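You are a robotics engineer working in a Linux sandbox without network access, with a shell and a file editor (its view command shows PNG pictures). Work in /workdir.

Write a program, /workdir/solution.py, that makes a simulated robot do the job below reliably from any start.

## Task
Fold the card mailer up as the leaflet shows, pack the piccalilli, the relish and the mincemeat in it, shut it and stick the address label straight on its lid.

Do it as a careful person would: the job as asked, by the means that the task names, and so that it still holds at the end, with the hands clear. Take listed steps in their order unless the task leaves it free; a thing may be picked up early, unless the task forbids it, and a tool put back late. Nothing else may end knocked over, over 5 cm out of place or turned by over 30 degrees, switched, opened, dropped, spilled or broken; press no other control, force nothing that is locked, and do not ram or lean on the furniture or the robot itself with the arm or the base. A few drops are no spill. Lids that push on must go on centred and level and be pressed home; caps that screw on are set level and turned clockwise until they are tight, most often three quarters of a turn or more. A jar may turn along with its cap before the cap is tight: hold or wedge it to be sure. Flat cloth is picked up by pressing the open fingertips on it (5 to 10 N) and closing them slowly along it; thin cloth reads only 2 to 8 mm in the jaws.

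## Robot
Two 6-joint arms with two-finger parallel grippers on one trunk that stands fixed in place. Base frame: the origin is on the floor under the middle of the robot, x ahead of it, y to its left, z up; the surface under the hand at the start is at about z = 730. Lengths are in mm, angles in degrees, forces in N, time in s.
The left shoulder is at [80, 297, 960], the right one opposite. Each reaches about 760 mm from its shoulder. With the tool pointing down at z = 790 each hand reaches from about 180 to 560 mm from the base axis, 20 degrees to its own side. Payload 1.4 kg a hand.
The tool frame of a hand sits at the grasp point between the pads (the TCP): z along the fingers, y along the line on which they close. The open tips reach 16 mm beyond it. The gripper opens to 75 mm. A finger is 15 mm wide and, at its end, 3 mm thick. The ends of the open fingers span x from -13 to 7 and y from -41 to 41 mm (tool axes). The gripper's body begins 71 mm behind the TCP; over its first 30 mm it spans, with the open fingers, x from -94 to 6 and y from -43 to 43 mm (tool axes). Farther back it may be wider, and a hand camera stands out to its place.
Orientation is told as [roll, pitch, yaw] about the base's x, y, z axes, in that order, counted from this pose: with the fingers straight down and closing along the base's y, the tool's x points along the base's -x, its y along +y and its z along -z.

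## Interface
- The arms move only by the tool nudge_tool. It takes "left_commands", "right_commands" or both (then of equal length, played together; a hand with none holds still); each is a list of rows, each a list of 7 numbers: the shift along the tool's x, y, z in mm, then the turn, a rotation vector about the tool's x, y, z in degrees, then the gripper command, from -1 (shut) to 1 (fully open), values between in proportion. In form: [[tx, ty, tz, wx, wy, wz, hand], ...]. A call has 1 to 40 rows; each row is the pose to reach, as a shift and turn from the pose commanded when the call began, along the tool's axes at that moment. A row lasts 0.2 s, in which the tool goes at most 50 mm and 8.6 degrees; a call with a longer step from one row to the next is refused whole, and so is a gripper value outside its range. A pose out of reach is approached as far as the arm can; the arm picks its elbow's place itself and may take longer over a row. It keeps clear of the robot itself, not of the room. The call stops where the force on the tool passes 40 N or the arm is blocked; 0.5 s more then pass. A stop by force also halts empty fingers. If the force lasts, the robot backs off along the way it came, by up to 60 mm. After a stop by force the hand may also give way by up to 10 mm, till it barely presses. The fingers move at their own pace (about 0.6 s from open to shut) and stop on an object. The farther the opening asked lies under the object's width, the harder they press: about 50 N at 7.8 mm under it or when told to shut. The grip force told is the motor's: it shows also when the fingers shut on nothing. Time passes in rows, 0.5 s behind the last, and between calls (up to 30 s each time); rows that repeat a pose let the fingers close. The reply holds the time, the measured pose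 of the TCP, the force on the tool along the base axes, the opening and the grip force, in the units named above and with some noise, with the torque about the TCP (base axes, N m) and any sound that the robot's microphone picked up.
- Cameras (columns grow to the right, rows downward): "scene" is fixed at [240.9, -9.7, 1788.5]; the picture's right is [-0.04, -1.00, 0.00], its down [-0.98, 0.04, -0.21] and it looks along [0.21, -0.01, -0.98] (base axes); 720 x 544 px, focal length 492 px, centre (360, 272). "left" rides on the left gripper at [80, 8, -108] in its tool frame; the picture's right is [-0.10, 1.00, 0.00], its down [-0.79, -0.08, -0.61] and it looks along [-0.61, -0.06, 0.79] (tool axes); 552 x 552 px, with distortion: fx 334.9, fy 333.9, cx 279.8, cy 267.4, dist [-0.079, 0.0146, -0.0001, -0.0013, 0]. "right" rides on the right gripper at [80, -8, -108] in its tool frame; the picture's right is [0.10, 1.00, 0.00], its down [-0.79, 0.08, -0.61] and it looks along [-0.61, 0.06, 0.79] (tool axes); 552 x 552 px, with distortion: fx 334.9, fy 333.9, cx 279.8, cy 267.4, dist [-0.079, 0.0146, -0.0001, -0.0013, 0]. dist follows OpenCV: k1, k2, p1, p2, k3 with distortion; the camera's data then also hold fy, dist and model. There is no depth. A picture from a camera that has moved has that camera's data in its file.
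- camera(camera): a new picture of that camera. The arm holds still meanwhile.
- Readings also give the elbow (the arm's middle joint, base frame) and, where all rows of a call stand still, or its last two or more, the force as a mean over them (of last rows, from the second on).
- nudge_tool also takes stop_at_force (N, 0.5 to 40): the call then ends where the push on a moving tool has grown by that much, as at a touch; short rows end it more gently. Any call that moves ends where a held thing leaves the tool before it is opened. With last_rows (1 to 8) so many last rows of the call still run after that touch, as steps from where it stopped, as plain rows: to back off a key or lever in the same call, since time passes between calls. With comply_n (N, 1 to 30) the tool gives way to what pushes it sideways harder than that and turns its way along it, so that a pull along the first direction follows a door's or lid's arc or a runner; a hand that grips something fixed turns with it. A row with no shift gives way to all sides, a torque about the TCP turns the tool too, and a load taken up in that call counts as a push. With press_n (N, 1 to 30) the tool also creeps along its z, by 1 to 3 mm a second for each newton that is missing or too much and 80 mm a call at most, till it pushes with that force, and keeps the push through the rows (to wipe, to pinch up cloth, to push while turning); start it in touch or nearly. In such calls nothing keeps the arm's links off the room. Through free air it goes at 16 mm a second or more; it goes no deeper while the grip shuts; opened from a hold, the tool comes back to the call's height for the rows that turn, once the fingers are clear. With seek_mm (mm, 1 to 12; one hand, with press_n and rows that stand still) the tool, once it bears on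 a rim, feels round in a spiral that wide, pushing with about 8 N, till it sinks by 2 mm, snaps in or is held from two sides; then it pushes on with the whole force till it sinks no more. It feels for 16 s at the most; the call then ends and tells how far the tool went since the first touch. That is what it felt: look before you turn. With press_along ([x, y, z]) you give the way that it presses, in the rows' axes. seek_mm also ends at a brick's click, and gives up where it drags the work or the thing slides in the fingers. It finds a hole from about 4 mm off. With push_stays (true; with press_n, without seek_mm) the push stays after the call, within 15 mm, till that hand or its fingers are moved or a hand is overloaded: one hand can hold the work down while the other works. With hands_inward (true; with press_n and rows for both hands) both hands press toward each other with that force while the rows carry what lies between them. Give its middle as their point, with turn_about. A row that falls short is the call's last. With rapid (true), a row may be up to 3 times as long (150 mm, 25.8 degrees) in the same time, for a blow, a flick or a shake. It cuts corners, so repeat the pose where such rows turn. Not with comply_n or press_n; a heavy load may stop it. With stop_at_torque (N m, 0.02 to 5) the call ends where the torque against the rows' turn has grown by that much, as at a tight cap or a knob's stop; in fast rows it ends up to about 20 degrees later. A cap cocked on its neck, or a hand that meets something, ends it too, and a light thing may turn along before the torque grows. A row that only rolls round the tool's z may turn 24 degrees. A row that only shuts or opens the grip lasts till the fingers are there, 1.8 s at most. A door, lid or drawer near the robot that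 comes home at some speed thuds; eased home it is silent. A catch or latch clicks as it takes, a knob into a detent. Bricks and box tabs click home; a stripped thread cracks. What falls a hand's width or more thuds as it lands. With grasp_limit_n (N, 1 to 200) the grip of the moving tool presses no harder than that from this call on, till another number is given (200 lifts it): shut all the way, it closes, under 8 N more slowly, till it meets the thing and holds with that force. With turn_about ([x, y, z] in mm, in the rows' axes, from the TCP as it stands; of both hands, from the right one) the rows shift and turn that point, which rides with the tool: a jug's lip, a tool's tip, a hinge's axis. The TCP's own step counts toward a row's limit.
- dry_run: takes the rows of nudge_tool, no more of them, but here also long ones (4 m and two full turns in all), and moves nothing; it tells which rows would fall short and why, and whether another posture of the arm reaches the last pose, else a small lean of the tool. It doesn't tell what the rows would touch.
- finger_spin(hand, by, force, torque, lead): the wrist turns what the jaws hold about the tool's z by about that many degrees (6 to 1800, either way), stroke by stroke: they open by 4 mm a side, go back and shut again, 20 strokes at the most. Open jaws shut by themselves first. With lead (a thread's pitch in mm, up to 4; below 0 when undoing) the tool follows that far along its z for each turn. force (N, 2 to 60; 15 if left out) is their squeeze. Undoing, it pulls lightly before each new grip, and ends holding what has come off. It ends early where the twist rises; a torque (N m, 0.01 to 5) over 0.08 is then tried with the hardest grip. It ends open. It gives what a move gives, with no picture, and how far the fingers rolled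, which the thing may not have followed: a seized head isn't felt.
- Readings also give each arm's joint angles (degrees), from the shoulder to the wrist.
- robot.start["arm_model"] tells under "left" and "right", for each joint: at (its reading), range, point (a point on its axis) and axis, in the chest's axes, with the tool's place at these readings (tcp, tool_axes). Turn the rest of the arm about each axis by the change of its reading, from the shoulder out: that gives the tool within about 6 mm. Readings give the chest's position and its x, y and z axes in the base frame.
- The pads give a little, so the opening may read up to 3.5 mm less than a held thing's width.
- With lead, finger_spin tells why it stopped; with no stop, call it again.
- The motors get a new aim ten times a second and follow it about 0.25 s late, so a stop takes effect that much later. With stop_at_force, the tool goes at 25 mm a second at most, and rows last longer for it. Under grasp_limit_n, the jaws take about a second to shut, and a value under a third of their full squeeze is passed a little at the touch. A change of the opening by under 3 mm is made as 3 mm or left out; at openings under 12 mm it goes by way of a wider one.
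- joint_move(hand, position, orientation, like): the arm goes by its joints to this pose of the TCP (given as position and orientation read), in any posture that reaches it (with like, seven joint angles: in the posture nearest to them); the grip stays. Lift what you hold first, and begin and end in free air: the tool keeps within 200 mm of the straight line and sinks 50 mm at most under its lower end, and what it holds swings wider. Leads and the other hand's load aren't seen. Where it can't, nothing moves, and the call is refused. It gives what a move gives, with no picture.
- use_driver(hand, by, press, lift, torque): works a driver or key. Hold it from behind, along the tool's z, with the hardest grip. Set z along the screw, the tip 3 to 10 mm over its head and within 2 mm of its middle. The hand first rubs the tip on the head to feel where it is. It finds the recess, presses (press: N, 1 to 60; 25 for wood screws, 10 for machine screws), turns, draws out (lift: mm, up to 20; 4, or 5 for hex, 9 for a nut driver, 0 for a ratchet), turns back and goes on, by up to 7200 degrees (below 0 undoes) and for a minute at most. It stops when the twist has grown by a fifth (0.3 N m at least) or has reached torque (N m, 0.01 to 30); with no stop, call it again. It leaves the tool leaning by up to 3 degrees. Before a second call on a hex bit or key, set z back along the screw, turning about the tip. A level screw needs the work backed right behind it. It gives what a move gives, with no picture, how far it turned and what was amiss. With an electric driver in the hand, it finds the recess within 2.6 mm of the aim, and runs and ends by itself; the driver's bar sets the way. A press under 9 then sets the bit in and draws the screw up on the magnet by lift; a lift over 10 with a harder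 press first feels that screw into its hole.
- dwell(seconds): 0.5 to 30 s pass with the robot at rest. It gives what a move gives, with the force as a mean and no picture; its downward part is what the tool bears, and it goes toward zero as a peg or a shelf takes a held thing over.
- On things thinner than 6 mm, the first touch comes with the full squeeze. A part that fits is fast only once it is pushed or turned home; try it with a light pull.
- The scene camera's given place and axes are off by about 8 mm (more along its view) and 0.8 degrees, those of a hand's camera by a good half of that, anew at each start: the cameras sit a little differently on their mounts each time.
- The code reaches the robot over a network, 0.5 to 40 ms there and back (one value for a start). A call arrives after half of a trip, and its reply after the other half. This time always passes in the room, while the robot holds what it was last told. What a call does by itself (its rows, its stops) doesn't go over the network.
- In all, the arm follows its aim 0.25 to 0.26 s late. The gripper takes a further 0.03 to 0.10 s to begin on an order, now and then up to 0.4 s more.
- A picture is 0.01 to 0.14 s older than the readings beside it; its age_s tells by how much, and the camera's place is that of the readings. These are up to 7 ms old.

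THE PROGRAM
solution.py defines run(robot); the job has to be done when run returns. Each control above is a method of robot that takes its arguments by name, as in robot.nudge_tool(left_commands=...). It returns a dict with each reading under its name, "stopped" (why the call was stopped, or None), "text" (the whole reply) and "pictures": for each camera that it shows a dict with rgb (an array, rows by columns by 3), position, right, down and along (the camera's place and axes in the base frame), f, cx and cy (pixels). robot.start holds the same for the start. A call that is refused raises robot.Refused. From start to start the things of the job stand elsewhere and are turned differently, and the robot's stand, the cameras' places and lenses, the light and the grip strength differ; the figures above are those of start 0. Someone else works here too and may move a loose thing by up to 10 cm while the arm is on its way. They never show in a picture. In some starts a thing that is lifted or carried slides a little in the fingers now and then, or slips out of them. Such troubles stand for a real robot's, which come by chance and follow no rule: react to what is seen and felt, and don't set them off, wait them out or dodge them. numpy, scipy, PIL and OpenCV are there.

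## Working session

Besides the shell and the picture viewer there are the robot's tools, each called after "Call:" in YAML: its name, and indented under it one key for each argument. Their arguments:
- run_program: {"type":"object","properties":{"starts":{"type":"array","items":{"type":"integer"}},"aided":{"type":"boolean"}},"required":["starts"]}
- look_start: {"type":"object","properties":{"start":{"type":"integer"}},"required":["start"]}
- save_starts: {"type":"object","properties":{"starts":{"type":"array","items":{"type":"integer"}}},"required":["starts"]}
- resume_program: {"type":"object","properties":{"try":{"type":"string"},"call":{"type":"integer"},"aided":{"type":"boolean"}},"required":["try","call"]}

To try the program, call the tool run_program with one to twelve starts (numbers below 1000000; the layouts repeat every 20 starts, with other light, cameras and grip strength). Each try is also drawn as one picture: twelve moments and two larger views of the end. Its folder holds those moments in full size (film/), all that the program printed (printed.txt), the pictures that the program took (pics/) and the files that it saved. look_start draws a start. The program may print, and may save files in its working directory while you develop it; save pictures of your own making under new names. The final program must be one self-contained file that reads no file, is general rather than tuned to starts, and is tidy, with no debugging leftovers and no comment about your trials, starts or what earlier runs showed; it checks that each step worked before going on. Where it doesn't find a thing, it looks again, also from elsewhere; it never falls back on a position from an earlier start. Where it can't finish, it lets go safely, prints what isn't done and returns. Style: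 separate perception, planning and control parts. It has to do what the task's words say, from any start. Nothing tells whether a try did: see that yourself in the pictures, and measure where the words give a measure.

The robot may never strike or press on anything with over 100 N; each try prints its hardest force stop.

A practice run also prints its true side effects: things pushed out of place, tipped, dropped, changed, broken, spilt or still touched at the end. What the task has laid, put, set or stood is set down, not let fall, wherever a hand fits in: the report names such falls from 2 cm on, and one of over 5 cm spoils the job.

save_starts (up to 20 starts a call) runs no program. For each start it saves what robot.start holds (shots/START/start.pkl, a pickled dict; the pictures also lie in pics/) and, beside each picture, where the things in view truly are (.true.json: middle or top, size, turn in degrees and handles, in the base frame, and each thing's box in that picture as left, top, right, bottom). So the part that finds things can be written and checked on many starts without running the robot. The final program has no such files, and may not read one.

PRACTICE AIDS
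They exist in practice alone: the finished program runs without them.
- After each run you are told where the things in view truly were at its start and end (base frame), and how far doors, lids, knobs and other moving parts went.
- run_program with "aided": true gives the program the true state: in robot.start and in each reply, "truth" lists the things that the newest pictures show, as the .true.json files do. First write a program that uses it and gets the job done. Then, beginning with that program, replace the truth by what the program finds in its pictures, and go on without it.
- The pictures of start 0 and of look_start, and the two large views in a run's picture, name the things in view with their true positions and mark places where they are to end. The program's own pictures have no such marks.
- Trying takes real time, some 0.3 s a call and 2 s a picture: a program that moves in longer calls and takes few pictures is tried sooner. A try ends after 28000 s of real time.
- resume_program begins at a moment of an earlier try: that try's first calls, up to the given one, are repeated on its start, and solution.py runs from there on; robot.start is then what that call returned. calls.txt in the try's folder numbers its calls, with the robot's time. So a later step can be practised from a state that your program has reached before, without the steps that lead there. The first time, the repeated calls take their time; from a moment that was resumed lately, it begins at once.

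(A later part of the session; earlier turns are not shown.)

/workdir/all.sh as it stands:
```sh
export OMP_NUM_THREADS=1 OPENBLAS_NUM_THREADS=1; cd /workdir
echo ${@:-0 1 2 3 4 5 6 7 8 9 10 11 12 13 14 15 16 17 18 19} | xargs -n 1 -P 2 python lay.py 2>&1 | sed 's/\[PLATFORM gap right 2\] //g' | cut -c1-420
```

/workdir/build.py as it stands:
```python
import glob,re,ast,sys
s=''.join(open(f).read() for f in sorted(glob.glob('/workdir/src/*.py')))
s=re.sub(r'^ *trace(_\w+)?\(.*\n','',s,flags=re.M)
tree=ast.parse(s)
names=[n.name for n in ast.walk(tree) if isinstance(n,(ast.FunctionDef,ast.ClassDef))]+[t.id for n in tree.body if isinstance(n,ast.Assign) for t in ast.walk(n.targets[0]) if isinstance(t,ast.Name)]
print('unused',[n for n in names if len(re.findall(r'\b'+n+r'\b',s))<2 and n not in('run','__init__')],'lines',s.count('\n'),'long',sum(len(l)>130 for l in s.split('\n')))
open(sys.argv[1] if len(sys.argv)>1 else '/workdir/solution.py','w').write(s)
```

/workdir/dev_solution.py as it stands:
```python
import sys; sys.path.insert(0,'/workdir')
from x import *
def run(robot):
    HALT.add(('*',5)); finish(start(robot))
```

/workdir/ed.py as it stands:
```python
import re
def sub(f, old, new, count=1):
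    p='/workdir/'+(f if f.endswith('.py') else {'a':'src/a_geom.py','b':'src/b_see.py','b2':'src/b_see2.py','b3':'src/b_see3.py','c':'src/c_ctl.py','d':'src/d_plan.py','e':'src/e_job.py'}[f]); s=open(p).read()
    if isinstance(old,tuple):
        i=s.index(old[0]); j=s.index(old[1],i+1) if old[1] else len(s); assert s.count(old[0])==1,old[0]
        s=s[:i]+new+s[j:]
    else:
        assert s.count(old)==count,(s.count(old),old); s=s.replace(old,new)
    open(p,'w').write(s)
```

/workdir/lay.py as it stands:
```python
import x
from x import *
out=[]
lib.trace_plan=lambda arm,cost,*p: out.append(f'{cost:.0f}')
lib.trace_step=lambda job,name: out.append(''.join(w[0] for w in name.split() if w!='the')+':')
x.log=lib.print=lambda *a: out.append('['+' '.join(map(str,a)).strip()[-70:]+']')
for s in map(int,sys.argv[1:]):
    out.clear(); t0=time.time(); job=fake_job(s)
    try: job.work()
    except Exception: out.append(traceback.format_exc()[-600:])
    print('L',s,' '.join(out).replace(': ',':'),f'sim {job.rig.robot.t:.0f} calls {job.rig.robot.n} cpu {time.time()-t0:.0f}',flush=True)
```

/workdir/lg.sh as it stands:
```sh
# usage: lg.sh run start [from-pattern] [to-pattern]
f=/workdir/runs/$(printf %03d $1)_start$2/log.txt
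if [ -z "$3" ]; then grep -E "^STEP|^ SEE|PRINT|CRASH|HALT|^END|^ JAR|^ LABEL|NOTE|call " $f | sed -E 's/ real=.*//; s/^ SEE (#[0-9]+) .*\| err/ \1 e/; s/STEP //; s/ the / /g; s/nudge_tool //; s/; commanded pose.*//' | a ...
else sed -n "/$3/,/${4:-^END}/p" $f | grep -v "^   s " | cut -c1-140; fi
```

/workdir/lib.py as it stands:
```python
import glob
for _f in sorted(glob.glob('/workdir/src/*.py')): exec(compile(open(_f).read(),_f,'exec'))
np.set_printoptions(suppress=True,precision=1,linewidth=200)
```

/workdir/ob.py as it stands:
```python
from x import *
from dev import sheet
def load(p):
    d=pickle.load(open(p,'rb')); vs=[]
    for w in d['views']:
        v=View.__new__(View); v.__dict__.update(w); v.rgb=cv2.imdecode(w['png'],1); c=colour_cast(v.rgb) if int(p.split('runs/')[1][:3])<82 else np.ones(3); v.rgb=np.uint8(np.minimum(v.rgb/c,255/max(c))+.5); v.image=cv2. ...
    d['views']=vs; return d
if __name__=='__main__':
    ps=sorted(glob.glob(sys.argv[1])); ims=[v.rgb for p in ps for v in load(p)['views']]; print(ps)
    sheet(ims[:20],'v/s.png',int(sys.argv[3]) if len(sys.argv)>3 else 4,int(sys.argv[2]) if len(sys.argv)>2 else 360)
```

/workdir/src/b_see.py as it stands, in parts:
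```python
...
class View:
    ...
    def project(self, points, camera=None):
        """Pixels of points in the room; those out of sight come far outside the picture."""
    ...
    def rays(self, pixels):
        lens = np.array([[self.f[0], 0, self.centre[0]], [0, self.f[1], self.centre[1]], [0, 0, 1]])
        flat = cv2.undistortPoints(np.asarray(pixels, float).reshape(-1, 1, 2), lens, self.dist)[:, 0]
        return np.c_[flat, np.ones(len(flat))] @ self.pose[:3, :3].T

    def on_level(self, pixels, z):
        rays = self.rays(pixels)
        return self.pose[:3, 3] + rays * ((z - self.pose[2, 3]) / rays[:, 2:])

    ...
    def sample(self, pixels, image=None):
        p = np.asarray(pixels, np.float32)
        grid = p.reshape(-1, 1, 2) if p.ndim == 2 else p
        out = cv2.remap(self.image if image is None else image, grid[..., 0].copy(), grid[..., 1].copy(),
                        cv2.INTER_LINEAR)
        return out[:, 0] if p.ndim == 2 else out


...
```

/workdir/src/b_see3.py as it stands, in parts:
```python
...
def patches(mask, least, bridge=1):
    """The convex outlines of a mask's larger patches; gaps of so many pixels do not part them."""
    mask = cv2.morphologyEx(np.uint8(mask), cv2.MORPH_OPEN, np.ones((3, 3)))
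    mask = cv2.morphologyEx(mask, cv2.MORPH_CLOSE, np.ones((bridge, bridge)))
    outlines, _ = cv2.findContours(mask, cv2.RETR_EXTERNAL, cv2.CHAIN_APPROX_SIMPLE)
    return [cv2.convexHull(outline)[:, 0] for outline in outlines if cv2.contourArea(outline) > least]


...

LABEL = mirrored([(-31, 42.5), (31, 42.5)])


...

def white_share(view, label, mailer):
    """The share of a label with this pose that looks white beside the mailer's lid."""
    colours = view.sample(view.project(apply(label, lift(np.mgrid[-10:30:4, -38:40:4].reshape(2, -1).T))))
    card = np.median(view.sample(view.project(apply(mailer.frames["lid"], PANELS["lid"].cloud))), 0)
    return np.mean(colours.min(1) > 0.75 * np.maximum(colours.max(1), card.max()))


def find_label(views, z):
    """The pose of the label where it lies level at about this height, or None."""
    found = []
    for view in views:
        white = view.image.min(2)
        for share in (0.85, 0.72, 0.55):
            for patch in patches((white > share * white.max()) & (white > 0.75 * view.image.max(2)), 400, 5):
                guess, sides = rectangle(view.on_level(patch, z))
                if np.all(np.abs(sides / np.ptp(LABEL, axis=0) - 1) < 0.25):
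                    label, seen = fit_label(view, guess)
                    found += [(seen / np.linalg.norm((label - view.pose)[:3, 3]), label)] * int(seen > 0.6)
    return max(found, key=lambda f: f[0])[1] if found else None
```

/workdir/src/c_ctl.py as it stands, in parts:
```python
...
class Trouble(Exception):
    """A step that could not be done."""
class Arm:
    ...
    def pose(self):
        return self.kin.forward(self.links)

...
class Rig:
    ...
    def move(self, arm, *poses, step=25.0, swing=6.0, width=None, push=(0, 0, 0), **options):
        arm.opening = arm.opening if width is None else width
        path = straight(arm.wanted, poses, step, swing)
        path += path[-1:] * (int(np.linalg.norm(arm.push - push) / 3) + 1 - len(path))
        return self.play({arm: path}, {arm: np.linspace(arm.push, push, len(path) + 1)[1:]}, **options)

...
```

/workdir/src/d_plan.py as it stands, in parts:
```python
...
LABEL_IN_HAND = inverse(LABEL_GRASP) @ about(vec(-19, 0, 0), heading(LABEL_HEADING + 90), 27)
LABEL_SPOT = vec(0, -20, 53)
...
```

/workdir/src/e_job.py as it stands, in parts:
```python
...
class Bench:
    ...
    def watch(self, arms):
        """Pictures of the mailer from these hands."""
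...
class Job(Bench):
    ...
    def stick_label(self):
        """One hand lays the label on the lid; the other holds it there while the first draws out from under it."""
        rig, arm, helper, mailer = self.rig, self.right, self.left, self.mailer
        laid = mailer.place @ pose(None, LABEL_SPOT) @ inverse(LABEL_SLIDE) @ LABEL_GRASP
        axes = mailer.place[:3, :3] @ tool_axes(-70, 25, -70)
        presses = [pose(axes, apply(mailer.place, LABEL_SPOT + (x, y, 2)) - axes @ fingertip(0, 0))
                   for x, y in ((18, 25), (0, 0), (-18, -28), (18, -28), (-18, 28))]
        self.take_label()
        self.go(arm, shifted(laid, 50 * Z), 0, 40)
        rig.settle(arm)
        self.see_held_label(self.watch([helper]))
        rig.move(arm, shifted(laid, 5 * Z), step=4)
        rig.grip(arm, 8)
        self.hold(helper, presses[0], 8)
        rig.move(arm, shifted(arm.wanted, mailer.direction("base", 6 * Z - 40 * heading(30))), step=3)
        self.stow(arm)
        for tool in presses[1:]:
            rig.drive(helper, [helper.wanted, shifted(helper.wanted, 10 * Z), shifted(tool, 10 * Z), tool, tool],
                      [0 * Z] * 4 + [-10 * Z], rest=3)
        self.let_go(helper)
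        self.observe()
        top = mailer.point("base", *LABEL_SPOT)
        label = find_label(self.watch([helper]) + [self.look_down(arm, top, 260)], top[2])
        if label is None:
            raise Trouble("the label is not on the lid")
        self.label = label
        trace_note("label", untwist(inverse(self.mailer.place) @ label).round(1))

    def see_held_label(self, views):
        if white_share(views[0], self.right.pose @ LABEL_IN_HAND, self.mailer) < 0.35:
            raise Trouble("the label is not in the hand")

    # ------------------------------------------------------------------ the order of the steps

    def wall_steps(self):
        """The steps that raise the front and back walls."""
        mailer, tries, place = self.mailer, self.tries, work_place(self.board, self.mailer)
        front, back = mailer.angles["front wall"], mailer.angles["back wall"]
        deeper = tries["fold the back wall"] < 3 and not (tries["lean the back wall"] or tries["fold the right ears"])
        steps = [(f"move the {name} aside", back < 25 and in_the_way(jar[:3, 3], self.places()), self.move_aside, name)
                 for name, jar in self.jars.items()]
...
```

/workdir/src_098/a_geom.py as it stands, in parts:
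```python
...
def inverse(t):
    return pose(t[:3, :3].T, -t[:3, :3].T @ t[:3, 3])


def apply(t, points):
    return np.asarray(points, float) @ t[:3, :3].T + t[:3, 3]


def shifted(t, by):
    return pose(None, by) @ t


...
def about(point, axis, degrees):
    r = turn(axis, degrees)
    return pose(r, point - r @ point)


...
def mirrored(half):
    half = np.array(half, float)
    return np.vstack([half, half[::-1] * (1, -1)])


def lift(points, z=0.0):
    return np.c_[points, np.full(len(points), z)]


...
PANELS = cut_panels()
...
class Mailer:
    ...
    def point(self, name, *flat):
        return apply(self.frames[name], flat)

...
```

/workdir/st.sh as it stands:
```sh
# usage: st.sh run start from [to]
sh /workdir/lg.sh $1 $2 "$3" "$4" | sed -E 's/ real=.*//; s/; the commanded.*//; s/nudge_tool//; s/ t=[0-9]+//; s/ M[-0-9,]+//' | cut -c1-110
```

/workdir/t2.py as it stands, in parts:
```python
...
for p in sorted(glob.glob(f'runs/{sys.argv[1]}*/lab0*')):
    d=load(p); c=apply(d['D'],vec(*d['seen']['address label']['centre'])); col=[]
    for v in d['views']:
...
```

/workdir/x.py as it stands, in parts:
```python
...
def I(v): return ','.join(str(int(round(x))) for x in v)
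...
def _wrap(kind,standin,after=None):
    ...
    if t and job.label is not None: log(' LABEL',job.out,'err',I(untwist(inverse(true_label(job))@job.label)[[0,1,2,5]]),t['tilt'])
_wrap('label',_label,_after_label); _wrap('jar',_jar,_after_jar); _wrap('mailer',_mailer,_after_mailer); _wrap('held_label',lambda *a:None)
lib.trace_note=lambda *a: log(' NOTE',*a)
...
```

View /workdir/v/s.png

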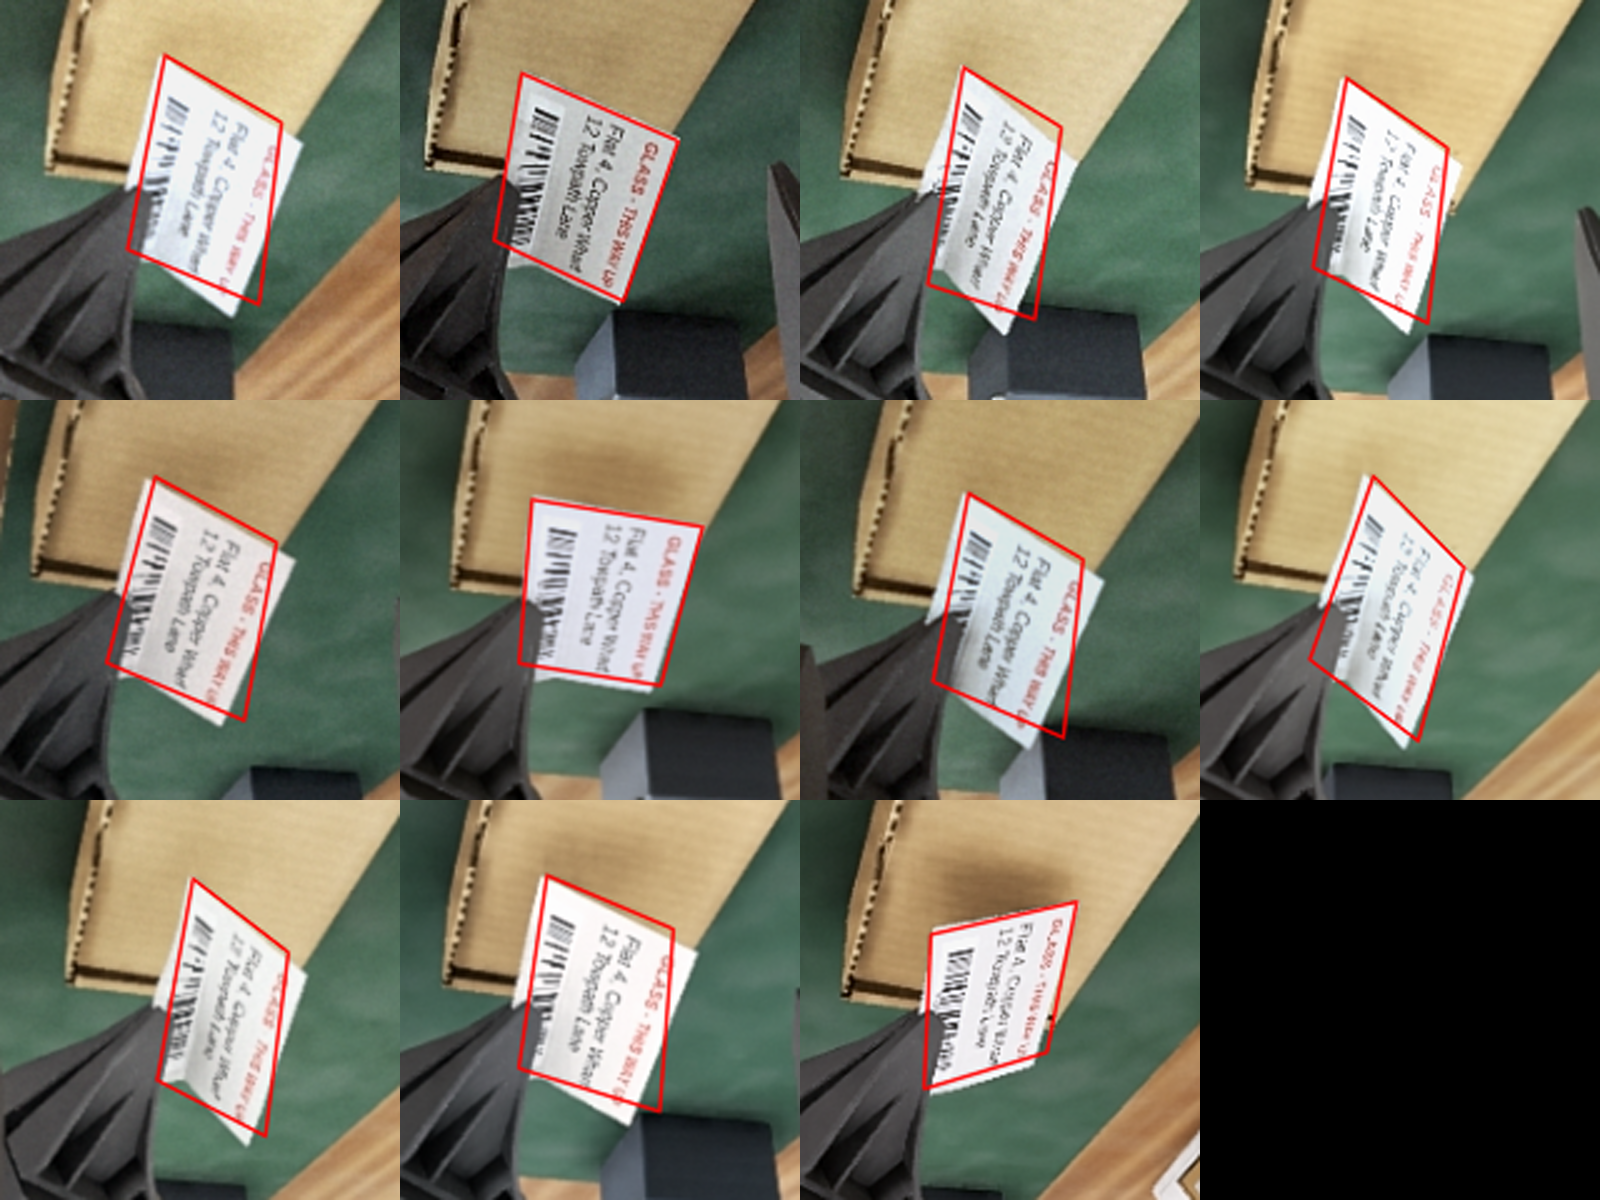

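```bash
cd /workdir; grep -n "def on_level" -A8 src/b_see.py; grep -n "def rays" -A8 src/b_see.py; cat > t.py <<'E'
from ob import *
def held_edge(view, guess):
    white = view.image.min(2)
    pts=view.project(apply(guess, lift(np.mgrid[-10:30:4, -38:40:4].reshape(2, -1).T)))
    level=np.percentile(view.sample(pts).min(1),85)
    ps=patches((white > 0.72 * level) & (white > 0.75 * view.image.max(2)), 400, 5)
    patch=min(ps,key=lambda p: np.linalg.norm(p.mean(0)-pts.mean(0)))
    eye=apply(inverse(guess),view.pose[:3,3]); rays=apply(inverse(guess),view.on_level(patch,0))-eye
    flat=eye-rays*eye[2]/rays[:,2:]
    sides=np.roll(flat,-1,0)-flat
    out=[]
    for s in (1,-1):
        keep=s*sides[:,1]>0.93*np.linalg.norm(sides,axis=1)
        e=sides[keep].sum(0); out.append((s*e,flat[keep].mean(0)[0]))
    return out
for p in sorted(glob.glob('runs/102_*/held_label*.pkl')+glob.glob('runs/09[5-9]_*/held_label*.pkl')):
    d=load(p); v=d['views'][0]; g=d['hands']['right'][0]@LABEL_IN_HAND
    if white_share(v,g,d['mailer'])<.35: continue
    o=held_edge(v,g)
    try:
      end=[l for l in open(p.split('held')[0]+'log.txt') if l.startswith('END')][0]
      my=float(re.findall(r' y(-?\d+) ',end)[0]); ly=float(re.findall(r"', (-?[\d.]+), [\d.]+\)\]",end)[0])
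      note=[l.strip() for l in open(p.split('held')[0]+'log.txt') if 'NOTE label' in l][-1]
    except Exception: continue
    t=d['seen']['address label']; M=inverse(d['mailer'].place)
    print(p[5:17],[(round(np.linalg.norm(e)),round(x),round(math.degrees(math.atan2(*((M@g)[:3,:3]@e)[1::-1]))-90,1)) for e,x in o],'cam',I((M@v.pose)[:3,3]),'| truth held',t['yaw']-d['seen']['M']['yaw'],t['tilt'],'final',ly-my,note[10:])
E
OMP_NUM_THREADS=1 python t.py
```

```text
38:    def on_level(self, pixels, z):
39-        rays = self.rays(pixels)
40-        return self.pose[:3, 3] + rays * ((z - self.pose[2, 3]) / rays[:, 2:])
41-
42-    def ground(self, z):
43-        """For each pixel, the point on a level that it shows; far away if it looks above it."""
44-        h, w = self.rgb.shape[:2]
45-        grid = np.mgrid[1.5:h:4, 1.5:w:4][::-1]
46-        rays = cv2.resize(self.rays(grid.reshape(2, -1).T).reshape(*grid.shape[1:], 3), (w, h))
33:    def rays(self, pixels):
34-        lens = np.array([[self.f[0], 0, self.centre[0]], [0, self.f[1], self.centre[1]], [0, 0, 1]])
35-        flat = cv2.undistortPoints(np.asarray(pixels, float).reshape(-1, 1, 2), lens, self.dist)[:, 0]
36-        return np.c_[flat, np.ones(len(flat))] @ self.pose[:3, :3].T
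37-
38-    def on_level(self, pixels, z):
39-        rays = self.rays(pixels)
40-        return self.pose[:3, 3] + rays * ((z - self.pose[2, 3]) / rays[:, 2:])
41-
102_start305 [(94, -24, 10.0), (97, 48, 1.0)] cam -84,233,281 | truth held 1.0 46 final 0.0  [  2.2 -18.3  54.2  -0.   -1.7  -0.4]
102_start306 [(90, -22, 10.3), (93, 53, 3.2)] cam -81,235,285 | truth held 3.0 34 final 3.0  [  1.  -24.1  53.1  -0.   -0.    2.3]
102_start307 [(93, -26, 9.0), (102, 38, 0.7)] cam -90,233,282 | truth held 1.0 59 final 0.0  [  0.2 -19.2  53.2  -0.   -0.    0.4]
102_start311 [(52, -29, -1.1), (99, 37, 2.4)] cam -79,245,281 | truth held 3.0 54 final -1.0  [  0.8 -20.7  53.1  -0.   -0.9  -1.4]
102_start312 [(93, -23, 8.4), (93, 54, -0.9)] cam -90,233,279 | truth held -1.0 41 final 1.0  [  3.7 -24.9  53.    0.   -0.4   0.6]
102_start315 [(89, -26, 11.1), (90, 48, 2.6)] cam -76,241,280 | truth held 2.0 19 final 0.0  [  5.5 -24.6  53.4   0.   -1.1   0.7]
102_start317 [(49, -31, 0.9), (96, 45, -0.5)] cam -93,235,279 | truth held 0.0 47 final -1.0  [ -4.4 -21.9  53.5  -0.   -0.   -0.8]
102_start318 [(93, -23, 9.2), (100, 38, 1.9)] cam -91,230,278 | truth held 3.0 61 final 1.0  [ -0.5 -22.9  54.6   0.   -1.5   1.7]
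102_start319 [(96, -20, 8.1), (102, 44, 3.8)] cam -84,238,277 | truth held 5.0 59 final 2.0  [  1.7 -18.6  53.    0.   -0.7   1.5]
102_start320 [(93, -26, 11.3), (96, 46, 1.7)] cam -83,233,279 | truth held 2.0 38 final -3.0  [ -0.5 -20.   53.3  -0.   -0.8  -3.7]
102_start321 [(81, -24, 14.2), (80, 29, 7.4)] cam -91,232,275 | truth held 7.0 31 final 7.0  [ -1.1 -16.4  53.1  -0.   -0.    7.4]
```

```bash
cd /workdir; cat > t2.py <<'E'
from ed import sub
sub('b3',('def white_share','def find_label'),'''def held_skew(view, label, mailer):
    """By how many degrees a label, held at about this pose, is turned against the mailer; None if it is not there.
    It is judged by its free long edge, which stays straight when it bends."""
    pixels = view.project(apply(label, lift(np.mgrid[-10:30:4, -38:40:4].reshape(2, -1).T)))
    colours, white = view.sample(pixels), view.image.min(2)
    card = np.median(view.sample(view.project(apply(mailer.frames["lid"], PANELS["lid"].cloud))), 0)
    if np.mean(colours.min(1) > 0.75 * np.maximum(colours.max(1), card.max())) < 0.35:
        return None
    outlines = patches((white > 0.72 * np.percentile(colours.min(1), 85)) & (white > 0.75 * view.image.max(2)), 400, 5)
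    eye = apply(inverse(label), view.pose[:3, 3])
    for patch in outlines:
        rays = view.rays(patch) @ label[:3, :3]
        corners = eye - rays * eye[2] / rays[:, 2:]
        sides = corners - np.roll(corners, -1, 0)
        edge = sides[sides[:, 1] > 0.93 * np.linalg.norm(sides, axis=1)].sum(0)
        if np.linalg.norm(corners, axis=1).max() < 110 and 70 < np.linalg.norm(edge) < 115:
            x, y, _ = mailer.place[:3, :3].T @ label[:3, :3] @ edge
            return math.degrees(math.atan2(-x, y))
    return LABEL_SKEW


''')
sub('b3','LABEL = mirrored([(-31, 42.5), (31, 42.5)])','''LABEL = mirrored([(-31, 42.5), (31, 42.5)])
LABEL_SKEW = 1.4  # a label that is held aslant turns back by this much as it comes to lie flat''')
sub('e',('    def see_held_label','    # ------------------------------------------------------------------ the order'),'''    def see_held_label(self, views):
        skew = held_skew(views[0], self.right.pose @ LABEL_IN_HAND, self.mailer)
        if skew is None:
            raise Trouble("the label is not in the hand")
        trace_note("skew", skew)
        return skew - LABEL_SKEW

''')
sub('e','''        self.see_held_label(self.watch([helper]))
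''','''        for _ in range(2):
            skew = self.see_held_label(self.watch([helper]))
            if abs(skew) < 1.2:
                break
            laid = about(mailer.point("base", *LABEL_SPOT), Z, -skew) @ laid
            rig.move(arm, shifted(laid, 50 * Z))
''')
sub('x.py',"_wrap('held_label',lambda *a:None)","_wrap('held_label',lambda *a:0)")
E
python t2.py; cat > t.py <<'E'
from ob import *
for p in sorted(glob.glob('runs/*/held_label*.pkl')):
  try:
    d=load(p); v=d['views'][0]; g=d['hands']['right'][0]@LABEL_IN_HAND
    t=d['seen']['address label']; s=held_skew(v,g,d['mailer'])
    print(p[5:17],s and round(s,1),t['yaw']-d['seen']['M']['yaw'],end=' | ')
  except Exception as e: print(p[5:17],type(e).__name__,end=' | ')
E
OMP_NUM_THREADS=1 python t.py; sh st.sh 102 319 'stick' | cut -c1-220 | head -40
```

```text
079_start3/h 1.6 2.0 | 079_start7/h 1.4 9.0 | 080_start20/ 3.2 4.0 | 080_start36/ 3.3 6.0 | 088_start60/ 4.1 3.0 | 088_start61/ 3.4 3.0 | 088_start64/ 0.6 1.0 | 088_start65/ 1.2 2.0 | 088_start69/ 3.9 4.0 | 088_start70/ 1.9 2.0 | 088_start74/ -0.1 1.0 | 088_start77/ 6.5 7.0 | 089_start79/ 0.7 2.0 | 094_start304 -0.2 1.0 | 094_start308 -0.0 0.0 | 094_start309 1.6 1.0 | 094_start310 -0.3 1.0 | 094_start313 2.9 3.0 | 094_start314 1.4 2.0 | 102_start305 1.0 1.0 | 102_start306 3.2 3.0 | 102_start307 0.7 1.0 | 102_start311 2.4 3.0 | 102_start312 -0.9 -1.0 | 102_start315 2.6 2.0 | 102_start317 -0.5 0.0 | 102_start318 1.9 3.0 | 102_start319 None -3.0 | 102_start319 3.8 5.0 | 102_start320 1.7 2.0 | 102_start321 7.4 7.0 | STEP stick the label on #631
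 LABEL True err 0,-1,2,0 0
  at r 7,-538,69 m -4,5,-9 F -1,0,1 w44 lfe=90
  got r 26,-521,113 m -2,1,-9 F 0,-1,1 w0 
PRINT Could not stick the label on: the label is not in the hand.
 SEE #652 y-88 t0 fw=89 lfe=90 lin=88 llw=91 low=90 lwt=92 rfe=89 rin=93 rlw=91 row=90 rwt=86 | err -1,0,1 
STEP stick the label on #652
 LABEL True err 1,-1,2,0 0
  at r 30,-524,78 m -1,-2,1 F 0,-1,1 w44 
  got r 26,-526,124 m 0,-3,1 F 1,0,0 w0 
  hold l 12,6,54 m -6,1,-1 F 0,0,-8 w0 
 SEE #685 y-88 t0 fw=89 lfe=89 lin=88 llw=91 low=90 lwt=92 rfe=89 rin=93 rlw=91 row=90 rwt=86 | err -1,0,0 
 NOTE label [  1.7 -18.6  53.    0.   -0.7   1.5]
END #691
```

```bash
cd /workdir; OMP_NUM_THREADS=1 sh all.sh 3 16 2>&1 | tail -8 | cut -c1-200; python build.py v/check.py; cp dev_solution.py solution.py; cp -r src src_109
```

```text
L 3 mpa:0 rfe:rl:34 ffw:16 fbw:48 lbw:2 fre:37 fle:36 rbw:18 frw:30 llb:13 flw:22 [ARMS left -12 222] [ARMS left -12 223] [ARMS left -12 224] pp:3 pr:3 pm:6 1 pm:2 flw:7 frw:10 ftf:13 sl:26 slo:[NOTE 
L 16 mra:1 pb:0 rfe:rl:40 ffw:18 db:0 fbw:50 lbw:2 fre:40 fle:32 rbw:13 frw:39 llb:13 flw:19 pp:8 pr:3 pm:2 flw:9 frw:8 ftf:5 sl:24 slo:[NOTE label [-3.  3.  0.  0.  0.  0.]] sim 1013 calls 435 cpu 36
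unused [] lines 2906 long 7
```

Call:
run_program:
  starts: [316,321,322,323,324,328,329,330,333,334,336,340]
  aided: true

```text
start 316: the program ran to its end; ended at 1481 s after 677 calls; force stops 0; side effects: jp label is still touched; picture: runs/109_start316/film.png
truly, at the start (base frame, mm): card mailer middle [285.0, -53.0, 740.0], turned -90.0 degrees; piccalilli middle [245.0, 297.0, 758.0], turned 142.0 degrees; card mailer inside top [289.0, -53.0, 742.0], turned -90.0 degrees; relish middle [209.0, 186.0, 758.0], turned 102.0 degrees; mincemeat middle [515.0, 282.0, 758.0], turned 1.0 degrees; address label middle [399.0, -389.0, 814.0], turned -90.0 degrees; card mailer front wall middle [208.0, -53.0, 740.0], turned to 0.0 degrees (shut 90.0, open 0.0); card mailer back wall middle [364.0, -54.0, 740.0], turned to -0.0 degrees (shut 90.0, open 0.0); parcel project board middle [352.0, -54.0, 734.0], turned -90.0 degrees; card mailer right outer wall middle [285.0, -171.0, 740.0], turned to 0.0 degrees (shut 90.0, open 0.0); card mailer left inner wall middle [287.0, 123.0, 740.0], turned to -0.0 degrees (shut 90.0, open 0.0); card mailer right front ear middle [208.0, -163.0, 740.0], turned to -0.0 degrees (shut 90.0, open 0.0); card mailer right back ear middle [361.0, -164.0, 740.0], turned to 0.0 degrees (shut 90.0, open 0.0); card mailer left wall top middle [286.0, 94.0, 740.0], turned to -0.0 degrees (shut 90.0, open 0.0); card mailer right wall top middle [284.0, -201.0, 740.0], turned to -0.0 degrees (shut 90.0, open 0.0); card mailer left outer wall middle [286.0, 64.0, 740.0], turned to 0.0 degrees (shut 90.0, open 0.0)
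truly, at the end (base frame, mm): card mailer middle [381.0, 38.0, 740.0], turned -91.0 degrees; address label middle [374.0, -81.0, 934.0], turned 67.0 degrees; card mailer right wall top middle [380.0, -50.0, 794.0], turned to 87.0 degrees (shut 90.0, open 0.0); card mailer left wall top middle [383.0, 126.0, 793.0], turned to 91.2 degrees (shut 90.0, open 0.0); card mailer right lid wing middle [381.0, -41.0, 772.0], turned to 91.3 degrees (shut 90.0, open 0.0); card mailer right outer wall middle [380.0, -53.0, 767.0], turned to 89.5 degrees (shut 90.0, open 0.0); card mailer left lid wing middle [384.0, 117.0, 772.0], turned to 90.0 degrees (shut 90.0, open 0.0); card mailer right inner wall middle [380.0, -46.0, 768.0], turned to 92.2 degrees (shut 90.0, open 0.0); card mailer left outer wall middle [383.0, 129.0, 767.0], turned to 89.5 degrees (shut 90.0, open 0.0); card mailer left inner wall middle [383.0, 122.0, 768.0], turned to 88.0 degrees (shut 90.0, open 0.0); card mailer lid middle [382.0, 38.0, 791.0], turned to 91.5 degrees (shut 90.0, open 0.0); parcel project board middle [353.0, -54.0, 734.0], turned -90.0 degrees; card mailer front wall middle [330.0, 39.0, 767.0], turned to 89.4 degrees (shut 90.0, open 0.0); card mailer tuck flap middle [333.0, 39.0, 766.0], turned to 88.0 degrees (shut 90.0, open 0.0); card mailer back wall middle [432.0, 37.0, 767.0], turned to 91.1 degrees (shut 90.0, open 0.0); label feeder middle [451.0, -390.0, 776.0], turned -90.0 degrees
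truly, parts that move: card mailer front wall turns from 90 (shut) to 0 (open) degrees: 0 at the start, 0 to 137.1 on the way, 89.4 at the end; card mailer back wall turns from 90 (shut) to 0 (open) degrees: -0 at the start, -0 to 151.8 on the way, 91.1 at the end; card mailer right outer wall turns from 90 (shut) to 0 (open) degrees: 0 at the start, 0 to 90.5 on the way, 89.5 at the end; card mailer left inner wall turns from 90 (shut) to 0 (open) degrees: -0 at the start, -0 to 108.9 on the way, 88 at the end; card mailer right front ear turns from 90 (shut) to 0 (open) degrees: -0 at the start, -5.1 to 156 on the way, 89.4 at the end; card mailer right back ear turns from 90 (shut) to 0 (open) degrees: 0 at the start, -39 to 156.4 on the way, 89.4 at the end; card mailer left wall top turns from 90 (shut) to 0 (open) degrees: -0 at the start, -0.2 to 99.1 on the way, 91.2 at the end; card mailer right wall top turns from 90 (shut) to 0 (open) degrees: -0 at the start, -0 to 98.2 on the way, 87 at the end
Could not stick the label on: the right hand cannot reach [311. -11. 813.].
Could not stick the label on: the label is not on its feeder.
Could not stick the label on: the label is not on its feeder.
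Could not stick the label on: the label is not on its feeder.

start 321: the program ran to its end; ended at 1406 s after 633 calls; force stops 0; side effects: none; picture: runs/109_start321/film.png
truly, at the start (base frame, mm): card mailer middle [290.0, -125.0, 740.0], turned -90.0 degrees; piccalilli middle [212.0, 118.0, 758.0], turned -69.0 degrees; card mailer inside top [294.0, -125.0, 742.0], turned -90.0 degrees; relish middle [216.0, 194.0, 758.0], turned 151.0 degrees; mincemeat middle [531.0, 205.0, 758.0], turned 2.0 degrees; address label middle [408.0, -460.0, 814.0], turned -90.0 degrees; card mailer left inner wall middle [289.0, 51.0, 740.0], turned to -0.0 degrees (shut 90.0, open 0.0); card mailer left wall top middle [290.0, 22.0, 740.0], turned to -0.0 degrees (shut 90.0, open 0.0); card mailer left outer wall middle [290.0, -8.0, 740.0], turned to 0.0 degrees (shut 90.0, open 0.0); card mailer left back ear middle [366.0, -15.0, 740.0], turned to 0.0 degrees (shut 90.0, open 0.0); card mailer right outer wall middle [291.0, -243.0, 740.0], turned to 0.0 degrees (shut 90.0, open 0.0); card mailer right back ear middle [367.0, -235.0, 740.0], turned to 0.0 degrees (shut 90.0, open 0.0); card mailer right wall top middle [291.0, -273.0, 740.0], turned to -0.0 degrees (shut 90.0, open 0.0); card mailer right inner wall middle [291.0, -302.0, 740.0], turned to -0.0 degrees (shut 90.0, open 0.0); card mailer left front ear middle [213.0, -16.0, 740.0], turned to -0.0 degrees (shut 90.0, open 0.0); card mailer back wall middle [368.0, -125.0, 740.0], turned to -0.0 degrees (shut 90.0, open 0.0)
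truly, at the end (base frame, mm): address label middle [385.0, 16.0, 793.0], turned -90.0 degrees; label feeder middle [461.0, -460.0, 776.0], turned -89.0 degrees; card mailer left wall top middle [385.0, 126.0, 793.0], turned to 91.7 degrees (shut 90.0, open 0.0); card mailer left outer wall middle [385.0, 129.0, 767.0], turned to 89.5 degrees (shut 90.0, open 0.0); card mailer left inner wall middle [385.0, 122.0, 768.0], turned to 87.6 degrees (shut 90.0, open 0.0); card mailer left lid wing middle [386.0, 116.0, 772.0], turned to 93.7 degrees (shut 90.0, open 0.0)
truly, parts that move: card mailer left inner wall turns from 90 (shut) to 0 (open) degrees: -0 at the start, -0 to 107.6 on the way, 87.6 at the end; card mailer left wall top turns from 90 (shut) to 0 (open) degrees: -0 at the start, -0.3 to 99.2 on the way, 91.7 at the end; card mailer left outer wall turns from 90 (shut) to 0 (open) degrees: 0 at the start, -1.6 to 90.5 on the way, 89.5 at the end; card mailer left back ear turns from 90 (shut) to 0 (open) degrees: 0 at the start, -18.4 to 148.3 on the way, 89.4 at the end; card mailer right outer wall turns from 90 (shut) to 0 (open) degrees: 0 at the start, 0 to 90.5 on the way, 89.5 at the end; card mailer right back ear turns from 90 (shut) to 0 (open) degrees: 0 at the start, -38.6 to 162.4 on the way, 89.4 at the end; card mailer right wall top turns from 90 (shut) to 0 (open) degrees: -0 at the start, -0 to 98.1 on the way, 87.4 at the end; card mailer right inner wall turns from 90 (shut) to 0 (open) degrees: -0 at the start, -0 to 106.6 on the way, 91.8 at the end

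start 322: the program ran to its end; ended at 1402 s after 646 calls; force stops 0; side effects: none; picture: runs/109_start322/film.png
truly, at the start (base frame, mm): card mailer middle [347.0, -30.0, 740.0], turned -90.0 degrees; piccalilli middle [341.0, 287.0, 758.0], turned 177.0 degrees; card mailer inside top [351.0, -30.0, 742.0], turned -90.0 degrees; relish middle [282.0, 208.0, 758.0], turned -91.0 degrees; mincemeat middle [600.0, 274.0, 758.0], turned -96.0 degrees; address label middle [461.0, -365.0, 814.0], turned -90.0 degrees; card mailer right front ear middle [270.0, -139.0, 740.0], turned to -0.0 degrees (shut 90.0, open 0.0); card mailer right outer wall middle [346.0, -147.0, 740.0], turned to 0.0 degrees (shut 90.0, open 0.0); card mailer right wall top middle [346.0, -177.0, 740.0], turned to -0.0 degrees (shut 90.0, open 0.0); card mailer right inner wall middle [346.0, -206.0, 740.0], turned to -0.0 degrees (shut 90.0, open 0.0); card mailer front wall middle [269.0, -29.0, 740.0], turned to 0.0 degrees (shut 90.0, open 0.0); card mailer right back ear middle [423.0, -140.0, 740.0], turned to 0.0 degrees (shut 90.0, open 0.0); card mailer back wall middle [425.0, -30.0, 740.0], turned to -0.0 degrees (shut 90.0, open 0.0); parcel project board middle [414.0, -30.0, 734.0], turned -90.0 degrees; card mailer right lid wing middle [501.0, -129.0, 740.0], turned to 0.0 degrees (shut 90.0, open 0.0); card mailer left front ear middle [271.0, 81.0, 740.0], turned to -0.0 degrees (shut 90.0, open 0.0)
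truly, at the end (base frame, mm): address label middle [384.0, 21.0, 793.0], turned -91.0 degrees; label feeder middle [513.0, -366.0, 776.0], turned -90.0 degrees; card mailer left wall top middle [387.0, 130.0, 793.0], turned to 90.9 degrees (shut 90.0, open 0.0); card mailer left outer wall middle [387.0, 133.0, 767.0], turned to 89.5 degrees (shut 90.0, open 0.0); card mailer left inner wall middle [387.0, 126.0, 768.0], turned to 88.4 degrees (shut 90.0, open 0.0); card mailer left lid wing middle [387.0, 120.0, 772.0], turned to 92.8 degrees (shut 90.0, open 0.0)
truly, parts that move: card mailer right front ear turns from 90 (shut) to 0 (open) degrees: -0 at the start, -4.6 to 162.1 on the way, 89.4 at the end; card mailer right outer wall turns from 90 (shut) to 0 (open) degrees: 0 at the start, 0 to 90.5 on the way, 89.5 at the end; card mailer right wall top turns from 90 (shut) to 0 (open) degrees: -0 at the start, -0 to 99.2 on the way, 83 at the end; card mailer right inner wall turns from 90 (shut) to 0 (open) degrees: -0 at the start, -0 to 109.9 on the way, 96.1 at the end; card mailer front wall turns from 90 (shut) to 0 (open) degrees: 0 at the start, 0 to 136.8 on the way, 89.3 at the end; card mailer right back ear turns from 90 (shut) to 0 (open) degrees: 0 at the start, -51.5 to 158.4 on the way, 89.4 at the end; card mailer back wall turns from 90 (shut) to 0 (open) degrees: -0 at the start, -0 to 155.4 on the way, 91.2 at the end; card mailer right lid wing turns from 90 (shut) to 0 (open) degrees: 0 at the start, -9.3 to 156.4 on the way, 91 at the end
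Could not move the relish aside: the relish is no longer where it was.

start 323: the program ran to its end; ended at 1348 s after 613 calls; force stops 0; side effects: none; picture: runs/109_start323/film.png
truly, at the start (base frame, mm): card mailer middle [349.0, -8.0, 740.0], turned -91.0 degrees; piccalilli middle [260.0, 202.0, 758.0], turned 142.0 degrees; card mailer inside top [353.0, -8.0, 742.0], turned -91.0 degrees; relish middle [445.0, 331.0, 758.0], turned -91.0 degrees; mincemeat middle [607.0, 319.0, 758.0], turned 10.0 degrees; address label middle [460.0, -344.0, 814.0], turned -91.0 degrees; card mailer left inner wall middle [351.0, 169.0, 740.0], turned to -0.0 degrees (shut 90.0, open 0.0); card mailer left wall top middle [351.0, 140.0, 740.0], turned to -0.0 degrees (shut 90.0, open 0.0); card mailer left outer wall middle [350.0, 110.0, 740.0], turned to 0.0 degrees (shut 90.0, open 0.0); card mailer left front ear middle [274.0, 103.0, 740.0], turned to -0.0 degrees (shut 90.0, open 0.0); card mailer right front ear middle [270.0, -116.0, 740.0], turned to -0.0 degrees (shut 90.0, open 0.0); card mailer front wall middle [271.0, -6.0, 740.0], turned to 0.0 degrees (shut 90.0, open 0.0); card mailer left back ear middle [427.0, 101.0, 740.0], turned to 0.0 degrees (shut 90.0, open 0.0); card mailer right outer wall middle [347.0, -125.0, 740.0], turned to 0.0 degrees (shut 90.0, open 0.0); card mailer right wall top middle [346.0, -155.0, 740.0], turned to -0.0 degrees (shut 90.0, open 0.0); card mailer right inner wall middle [346.0, -184.0, 740.0], turned to -0.0 degrees (shut 90.0, open 0.0)
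truly, at the end (base frame, mm): address label middle [379.0, 19.0, 793.0], turned -90.0 degrees; label feeder middle [512.0, -345.0, 776.0], turned -91.0 degrees; card mailer left wall top middle [385.0, 127.0, 793.0], turned to 91.4 degrees (shut 90.0, open 0.0); card mailer left outer wall middle [385.0, 130.0, 767.0], turned to 89.5 degrees (shut 90.0, open 0.0); card mailer left inner wall middle [385.0, 123.0, 768.0], turned to 87.9 degrees (shut 90.0, open 0.0); card mailer left lid wing middle [386.0, 119.0, 772.0], turned to 90.2 degrees (shut 90.0, open 0.0)
truly, parts that move: card mailer left inner wall turns from 90 (shut) to 0 (open) degrees: -0 at the start, -0 to 109.3 on the way, 87.9 at the end; card mailer left wall top turns from 90 (shut) to 0 (open) degrees: -0 at the start, -0.2 to 99.3 on the way, 91.4 at the end; card mailer left outer wall turns from 90 (shut) to 0 (open) degrees: 0 at the start, -2.4 to 90.5 on the way, 89.5 at the end; card mailer left front ear turns from 90 (shut) to 0 (open) degrees: -0 at the start, -3.4 to 159.7 on the way, 89.4 at the end; card mailer right front ear turns from 90 (shut) to 0 (open) degrees: -0 at the start, -3.4 to 155.6 on the way, 89.4 at the end; card mailer front wall turns from 90 (shut) to 0 (open) degrees: 0 at the start, 0 to 136.2 on the way, 89.3 at the end; card mailer left back ear turns from 90 (shut) to 0 (open) degrees: 0 at the start, -27.2 to 159.5 on the way, 89.4 at the end; card mailer right outer wall turns from 90 (shut) to 0 (open) degrees: 0 at the start, 0 to 90.5 on the way, 89.5 at the end

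start 324: the program ran to its end; ended at 1330 s after 615 calls; force stops 0; side effects: none; picture: runs/109_start324/film.png
truly, at the start (base frame, mm): card mailer middle [308.0, -75.0, 740.0], turned -90.0 degrees; piccalilli middle [305.0, 192.0, 758.0], turned 137.0 degrees; card mailer inside top [312.0, -75.0, 742.0], turned -90.0 degrees; relish middle [237.0, 204.0, 758.0], turned -174.0 degrees; mincemeat middle [543.0, 289.0, 758.0], turned -180.0 degrees; address label middle [424.0, -410.0, 814.0], turned -90.0 degrees; card mailer right outer wall middle [308.0, -193.0, 740.0], turned to 0.0 degrees (shut 90.0, open 0.0); card mailer right wall top middle [308.0, -223.0, 740.0], turned to -0.0 degrees (shut 90.0, open 0.0); card mailer right front ear middle [232.0, -185.0, 740.0], turned to -0.0 degrees (shut 90.0, open 0.0); card mailer right back ear middle [385.0, -185.0, 740.0], turned to 0.0 degrees (shut 90.0, open 0.0); card mailer front wall middle [231.0, -75.0, 740.0], turned to 0.0 degrees (shut 90.0, open 0.0); card mailer right inner wall middle [308.0, -252.0, 740.0], turned to -0.0 degrees (shut 90.0, open 0.0); card mailer back wall middle [386.0, -75.0, 740.0], turned to -0.0 degrees (shut 90.0, open 0.0); parcel project board middle [375.0, -75.0, 734.0], turned -90.0 degrees; card mailer left inner wall middle [309.0, 101.0, 740.0], turned to -0.0 degrees (shut 90.0, open 0.0); card mailer left wall top middle [309.0, 72.0, 740.0], turned to -0.0 degrees (shut 90.0, open 0.0)
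truly, at the end (base frame, mm): address label middle [378.0, 24.0, 793.0], turned -89.0 degrees; label feeder middle [476.0, -411.0, 776.0], turned -90.0 degrees; card mailer left wall top middle [384.0, 129.0, 794.0], turned to 90.4 degrees (shut 90.0, open 0.0); card mailer left outer wall middle [384.0, 132.0, 767.0], turned to 89.5 degrees (shut 90.0, open 0.0); card mailer left inner wall middle [384.0, 125.0, 768.0], turned to 88.8 degrees (shut 90.0, open 0.0); card mailer left lid wing middle [385.0, 121.0, 772.0], turned to 90.3 degrees (shut 90.0, open 0.0)
truly, parts that move: card mailer right outer wall turns from 90 (shut) to 0 (open) degrees: 0 at the start, 0 to 90.6 on the way, 89.5 at the end; card mailer right wall top turns from 90 (shut) to 0 (open) degrees: -0 at the start, -0 to 98 on the way, 87.1 at the end; card mailer right front ear turns from 90 (shut) to 0 (open) degrees: -0 at the start, -4.9 to 165.4 on the way, 89.4 at the end; card mailer right back ear turns from 90 (shut) to 0 (open) degrees: 0 at the start, -38.5 to 158.4 on the way, 89.4 at the end; card mailer front wall turns from 90 (shut) to 0 (open) degrees: 0 at the start, 0 to 137 on the way, 89.3 at the end; card mailer right inner wall turns from 90 (shut) to 0 (open) degrees: -0 at the start, -0 to 107.6 on the way, 92.1 at the end; card mailer back wall turns from 90 (shut) to 0 (open) degrees: -0 at the start, -0 to 151.7 on the way, 91.2 at the end; card mailer left inner wall turns from 90 (shut) to 0 (open) degrees: -0 at the start, -0 to 109 on the way, 88.8 at the end

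start 328: the program ran to its end; ended at 1324 s after 594 calls; force stops 0; side effects: none; picture: runs/109_start328/film.png
truly, at the start (base frame, mm): card mailer middle [341.0, -46.0, 740.0], turned -90.0 degrees; piccalilli middle [284.0, 245.0, 758.0], turned -86.0 degrees; card mailer inside top [345.0, -46.0, 742.0], turned -90.0 degrees; relish middle [307.0, 318.0, 758.0], turned 2.0 degrees; mincemeat middle [589.0, 244.0, 758.0], turned 176.0 degrees; address label middle [455.0, -382.0, 814.0], turned -90.0 degrees; card mailer front wall middle [264.0, -45.0, 740.0], turned to 0.0 degrees (shut 90.0, open 0.0); card mailer left front ear middle [266.0, 65.0, 740.0], turned to -0.0 degrees (shut 90.0, open 0.0); card mailer right front ear middle [264.0, -155.0, 740.0], turned to -0.0 degrees (shut 90.0, open 0.0); card mailer left outer wall middle [342.0, 72.0, 740.0], turned to 0.0 degrees (shut 90.0, open 0.0); card mailer right outer wall middle [340.0, -163.0, 740.0], turned to 0.0 degrees (shut 90.0, open 0.0); parcel project board middle [408.0, -46.0, 734.0], turned -90.0 degrees; card mailer back wall middle [420.0, -46.0, 740.0], turned to -0.0 degrees (shut 90.0, open 0.0); card mailer left wall top middle [343.0, 102.0, 740.0], turned to -0.0 degrees (shut 90.0, open 0.0); card mailer left inner wall middle [343.0, 131.0, 740.0], turned to -0.0 degrees (shut 90.0, open 0.0); card mailer right wall top middle [340.0, -193.0, 740.0], turned to -0.0 degrees (shut 90.0, open 0.0)
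truly, at the end (base frame, mm): address label middle [385.0, 21.0, 793.0], turned -89.0 degrees; label feeder middle [508.0, -383.0, 776.0], turned -89.0 degrees; card mailer left wall top middle [387.0, 130.0, 793.0], turned to 90.7 degrees (shut 90.0, open 0.0); card mailer left outer wall middle [387.0, 133.0, 767.0], turned to 89.5 degrees (shut 90.0, open 0.0); card mailer left lid wing middle [387.0, 121.0, 772.0], turned to 91.9 degrees (shut 90.0, open 0.0)
truly, parts that move: card mailer front wall turns from 90 (shut) to 0 (open) degrees: 0 at the start, 0 to 136.1 on the way, 89.3 at the end; card mailer left front ear turns from 90 (shut) to 0 (open) degrees: -0 at the start, -3.2 to 156.6 on the way, 89.4 at the end; card mailer right front ear turns from 90 (shut) to 0 (open) degrees: -0 at the start, -3.2 to 159.5 on the way, 89.4 at the end; card mailer left outer wall turns from 90 (shut) to 0 (open) degrees: 0 at the start, -1.9 to 90.5 on the way, 89.5 at the end; card mailer right outer wall turns from 90 (shut) to 0 (open) degrees: 0 at the start, 0 to 90.5 on the way, 89.5 at the end; card mailer back wall turns from 90 (shut) to 0 (open) degrees: -0 at the start, -0.1 to 153.4 on the way, 91.2 at the end; card mailer left wall top turns from 90 (shut) to 0 (open) degrees: -0 at the start, -0.2 to 99.3 on the way, 90.7 at the end; card mailer left inner wall turns from 90 (shut) to 0 (open) degrees: -0 at the start, -0 to 110.9 on the way, 88.5 at the end

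start 329: the program ran to its end; ended at 1342 s after 606 calls; force stops 0; side effects: none; picture: runs/109_start329/film.png
truly, at the start (base frame, mm): card mailer middle [339.0, -49.0, 740.0], turned -90.0 degrees; piccalilli middle [281.0, 294.0, 758.0], turned -174.0 degrees; card mailer inside top [343.0, -49.0, 742.0], turned -90.0 degrees; relish middle [242.0, 190.0, 758.0], turned -71.0 degrees; mincemeat middle [562.0, 323.0, 758.0], turned -87.0 degrees; address label middle [456.0, -383.0, 814.0], turned -90.0 degrees; card mailer right outer wall middle [339.0, -166.0, 740.0], turned to 0.0 degrees (shut 90.0, open 0.0); card mailer right front ear middle [262.0, -159.0, 740.0], turned to -0.0 degrees (shut 90.0, open 0.0); card mailer front wall middle [261.0, -49.0, 740.0], turned to 0.0 degrees (shut 90.0, open 0.0); card mailer right wall top middle [339.0, -196.0, 740.0], turned to -0.0 degrees (shut 90.0, open 0.0); card mailer left inner wall middle [338.0, 128.0, 740.0], turned to -0.0 degrees (shut 90.0, open 0.0); card mailer right back ear middle [416.0, -158.0, 740.0], turned to 0.0 degrees (shut 90.0, open 0.0); card mailer left wall top middle [338.0, 99.0, 740.0], turned to -0.0 degrees (shut 90.0, open 0.0); card mailer right inner wall middle [339.0, -225.0, 740.0], turned to -0.0 degrees (shut 90.0, open 0.0); card mailer back wall middle [417.0, -48.0, 740.0], turned to -0.0 degrees (shut 90.0, open 0.0); parcel project board middle [406.0, -48.0, 734.0], turned -90.0 degrees
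truly, at the end (base frame, mm): address label middle [385.0, 23.0, 793.0], turned -92.0 degrees; label feeder middle [508.0, -383.0, 776.0], turned -90.0 degrees; card mailer left wall top middle [384.0, 130.0, 793.0], turned to 91.1 degrees (shut 90.0, open 0.0); card mailer left outer wall middle [384.0, 133.0, 767.0], turned to 89.5 degrees (shut 90.0, open 0.0); card mailer left lid wing middle [385.0, 121.0, 772.0], turned to 90.6 degrees (shut 90.0, open 0.0)
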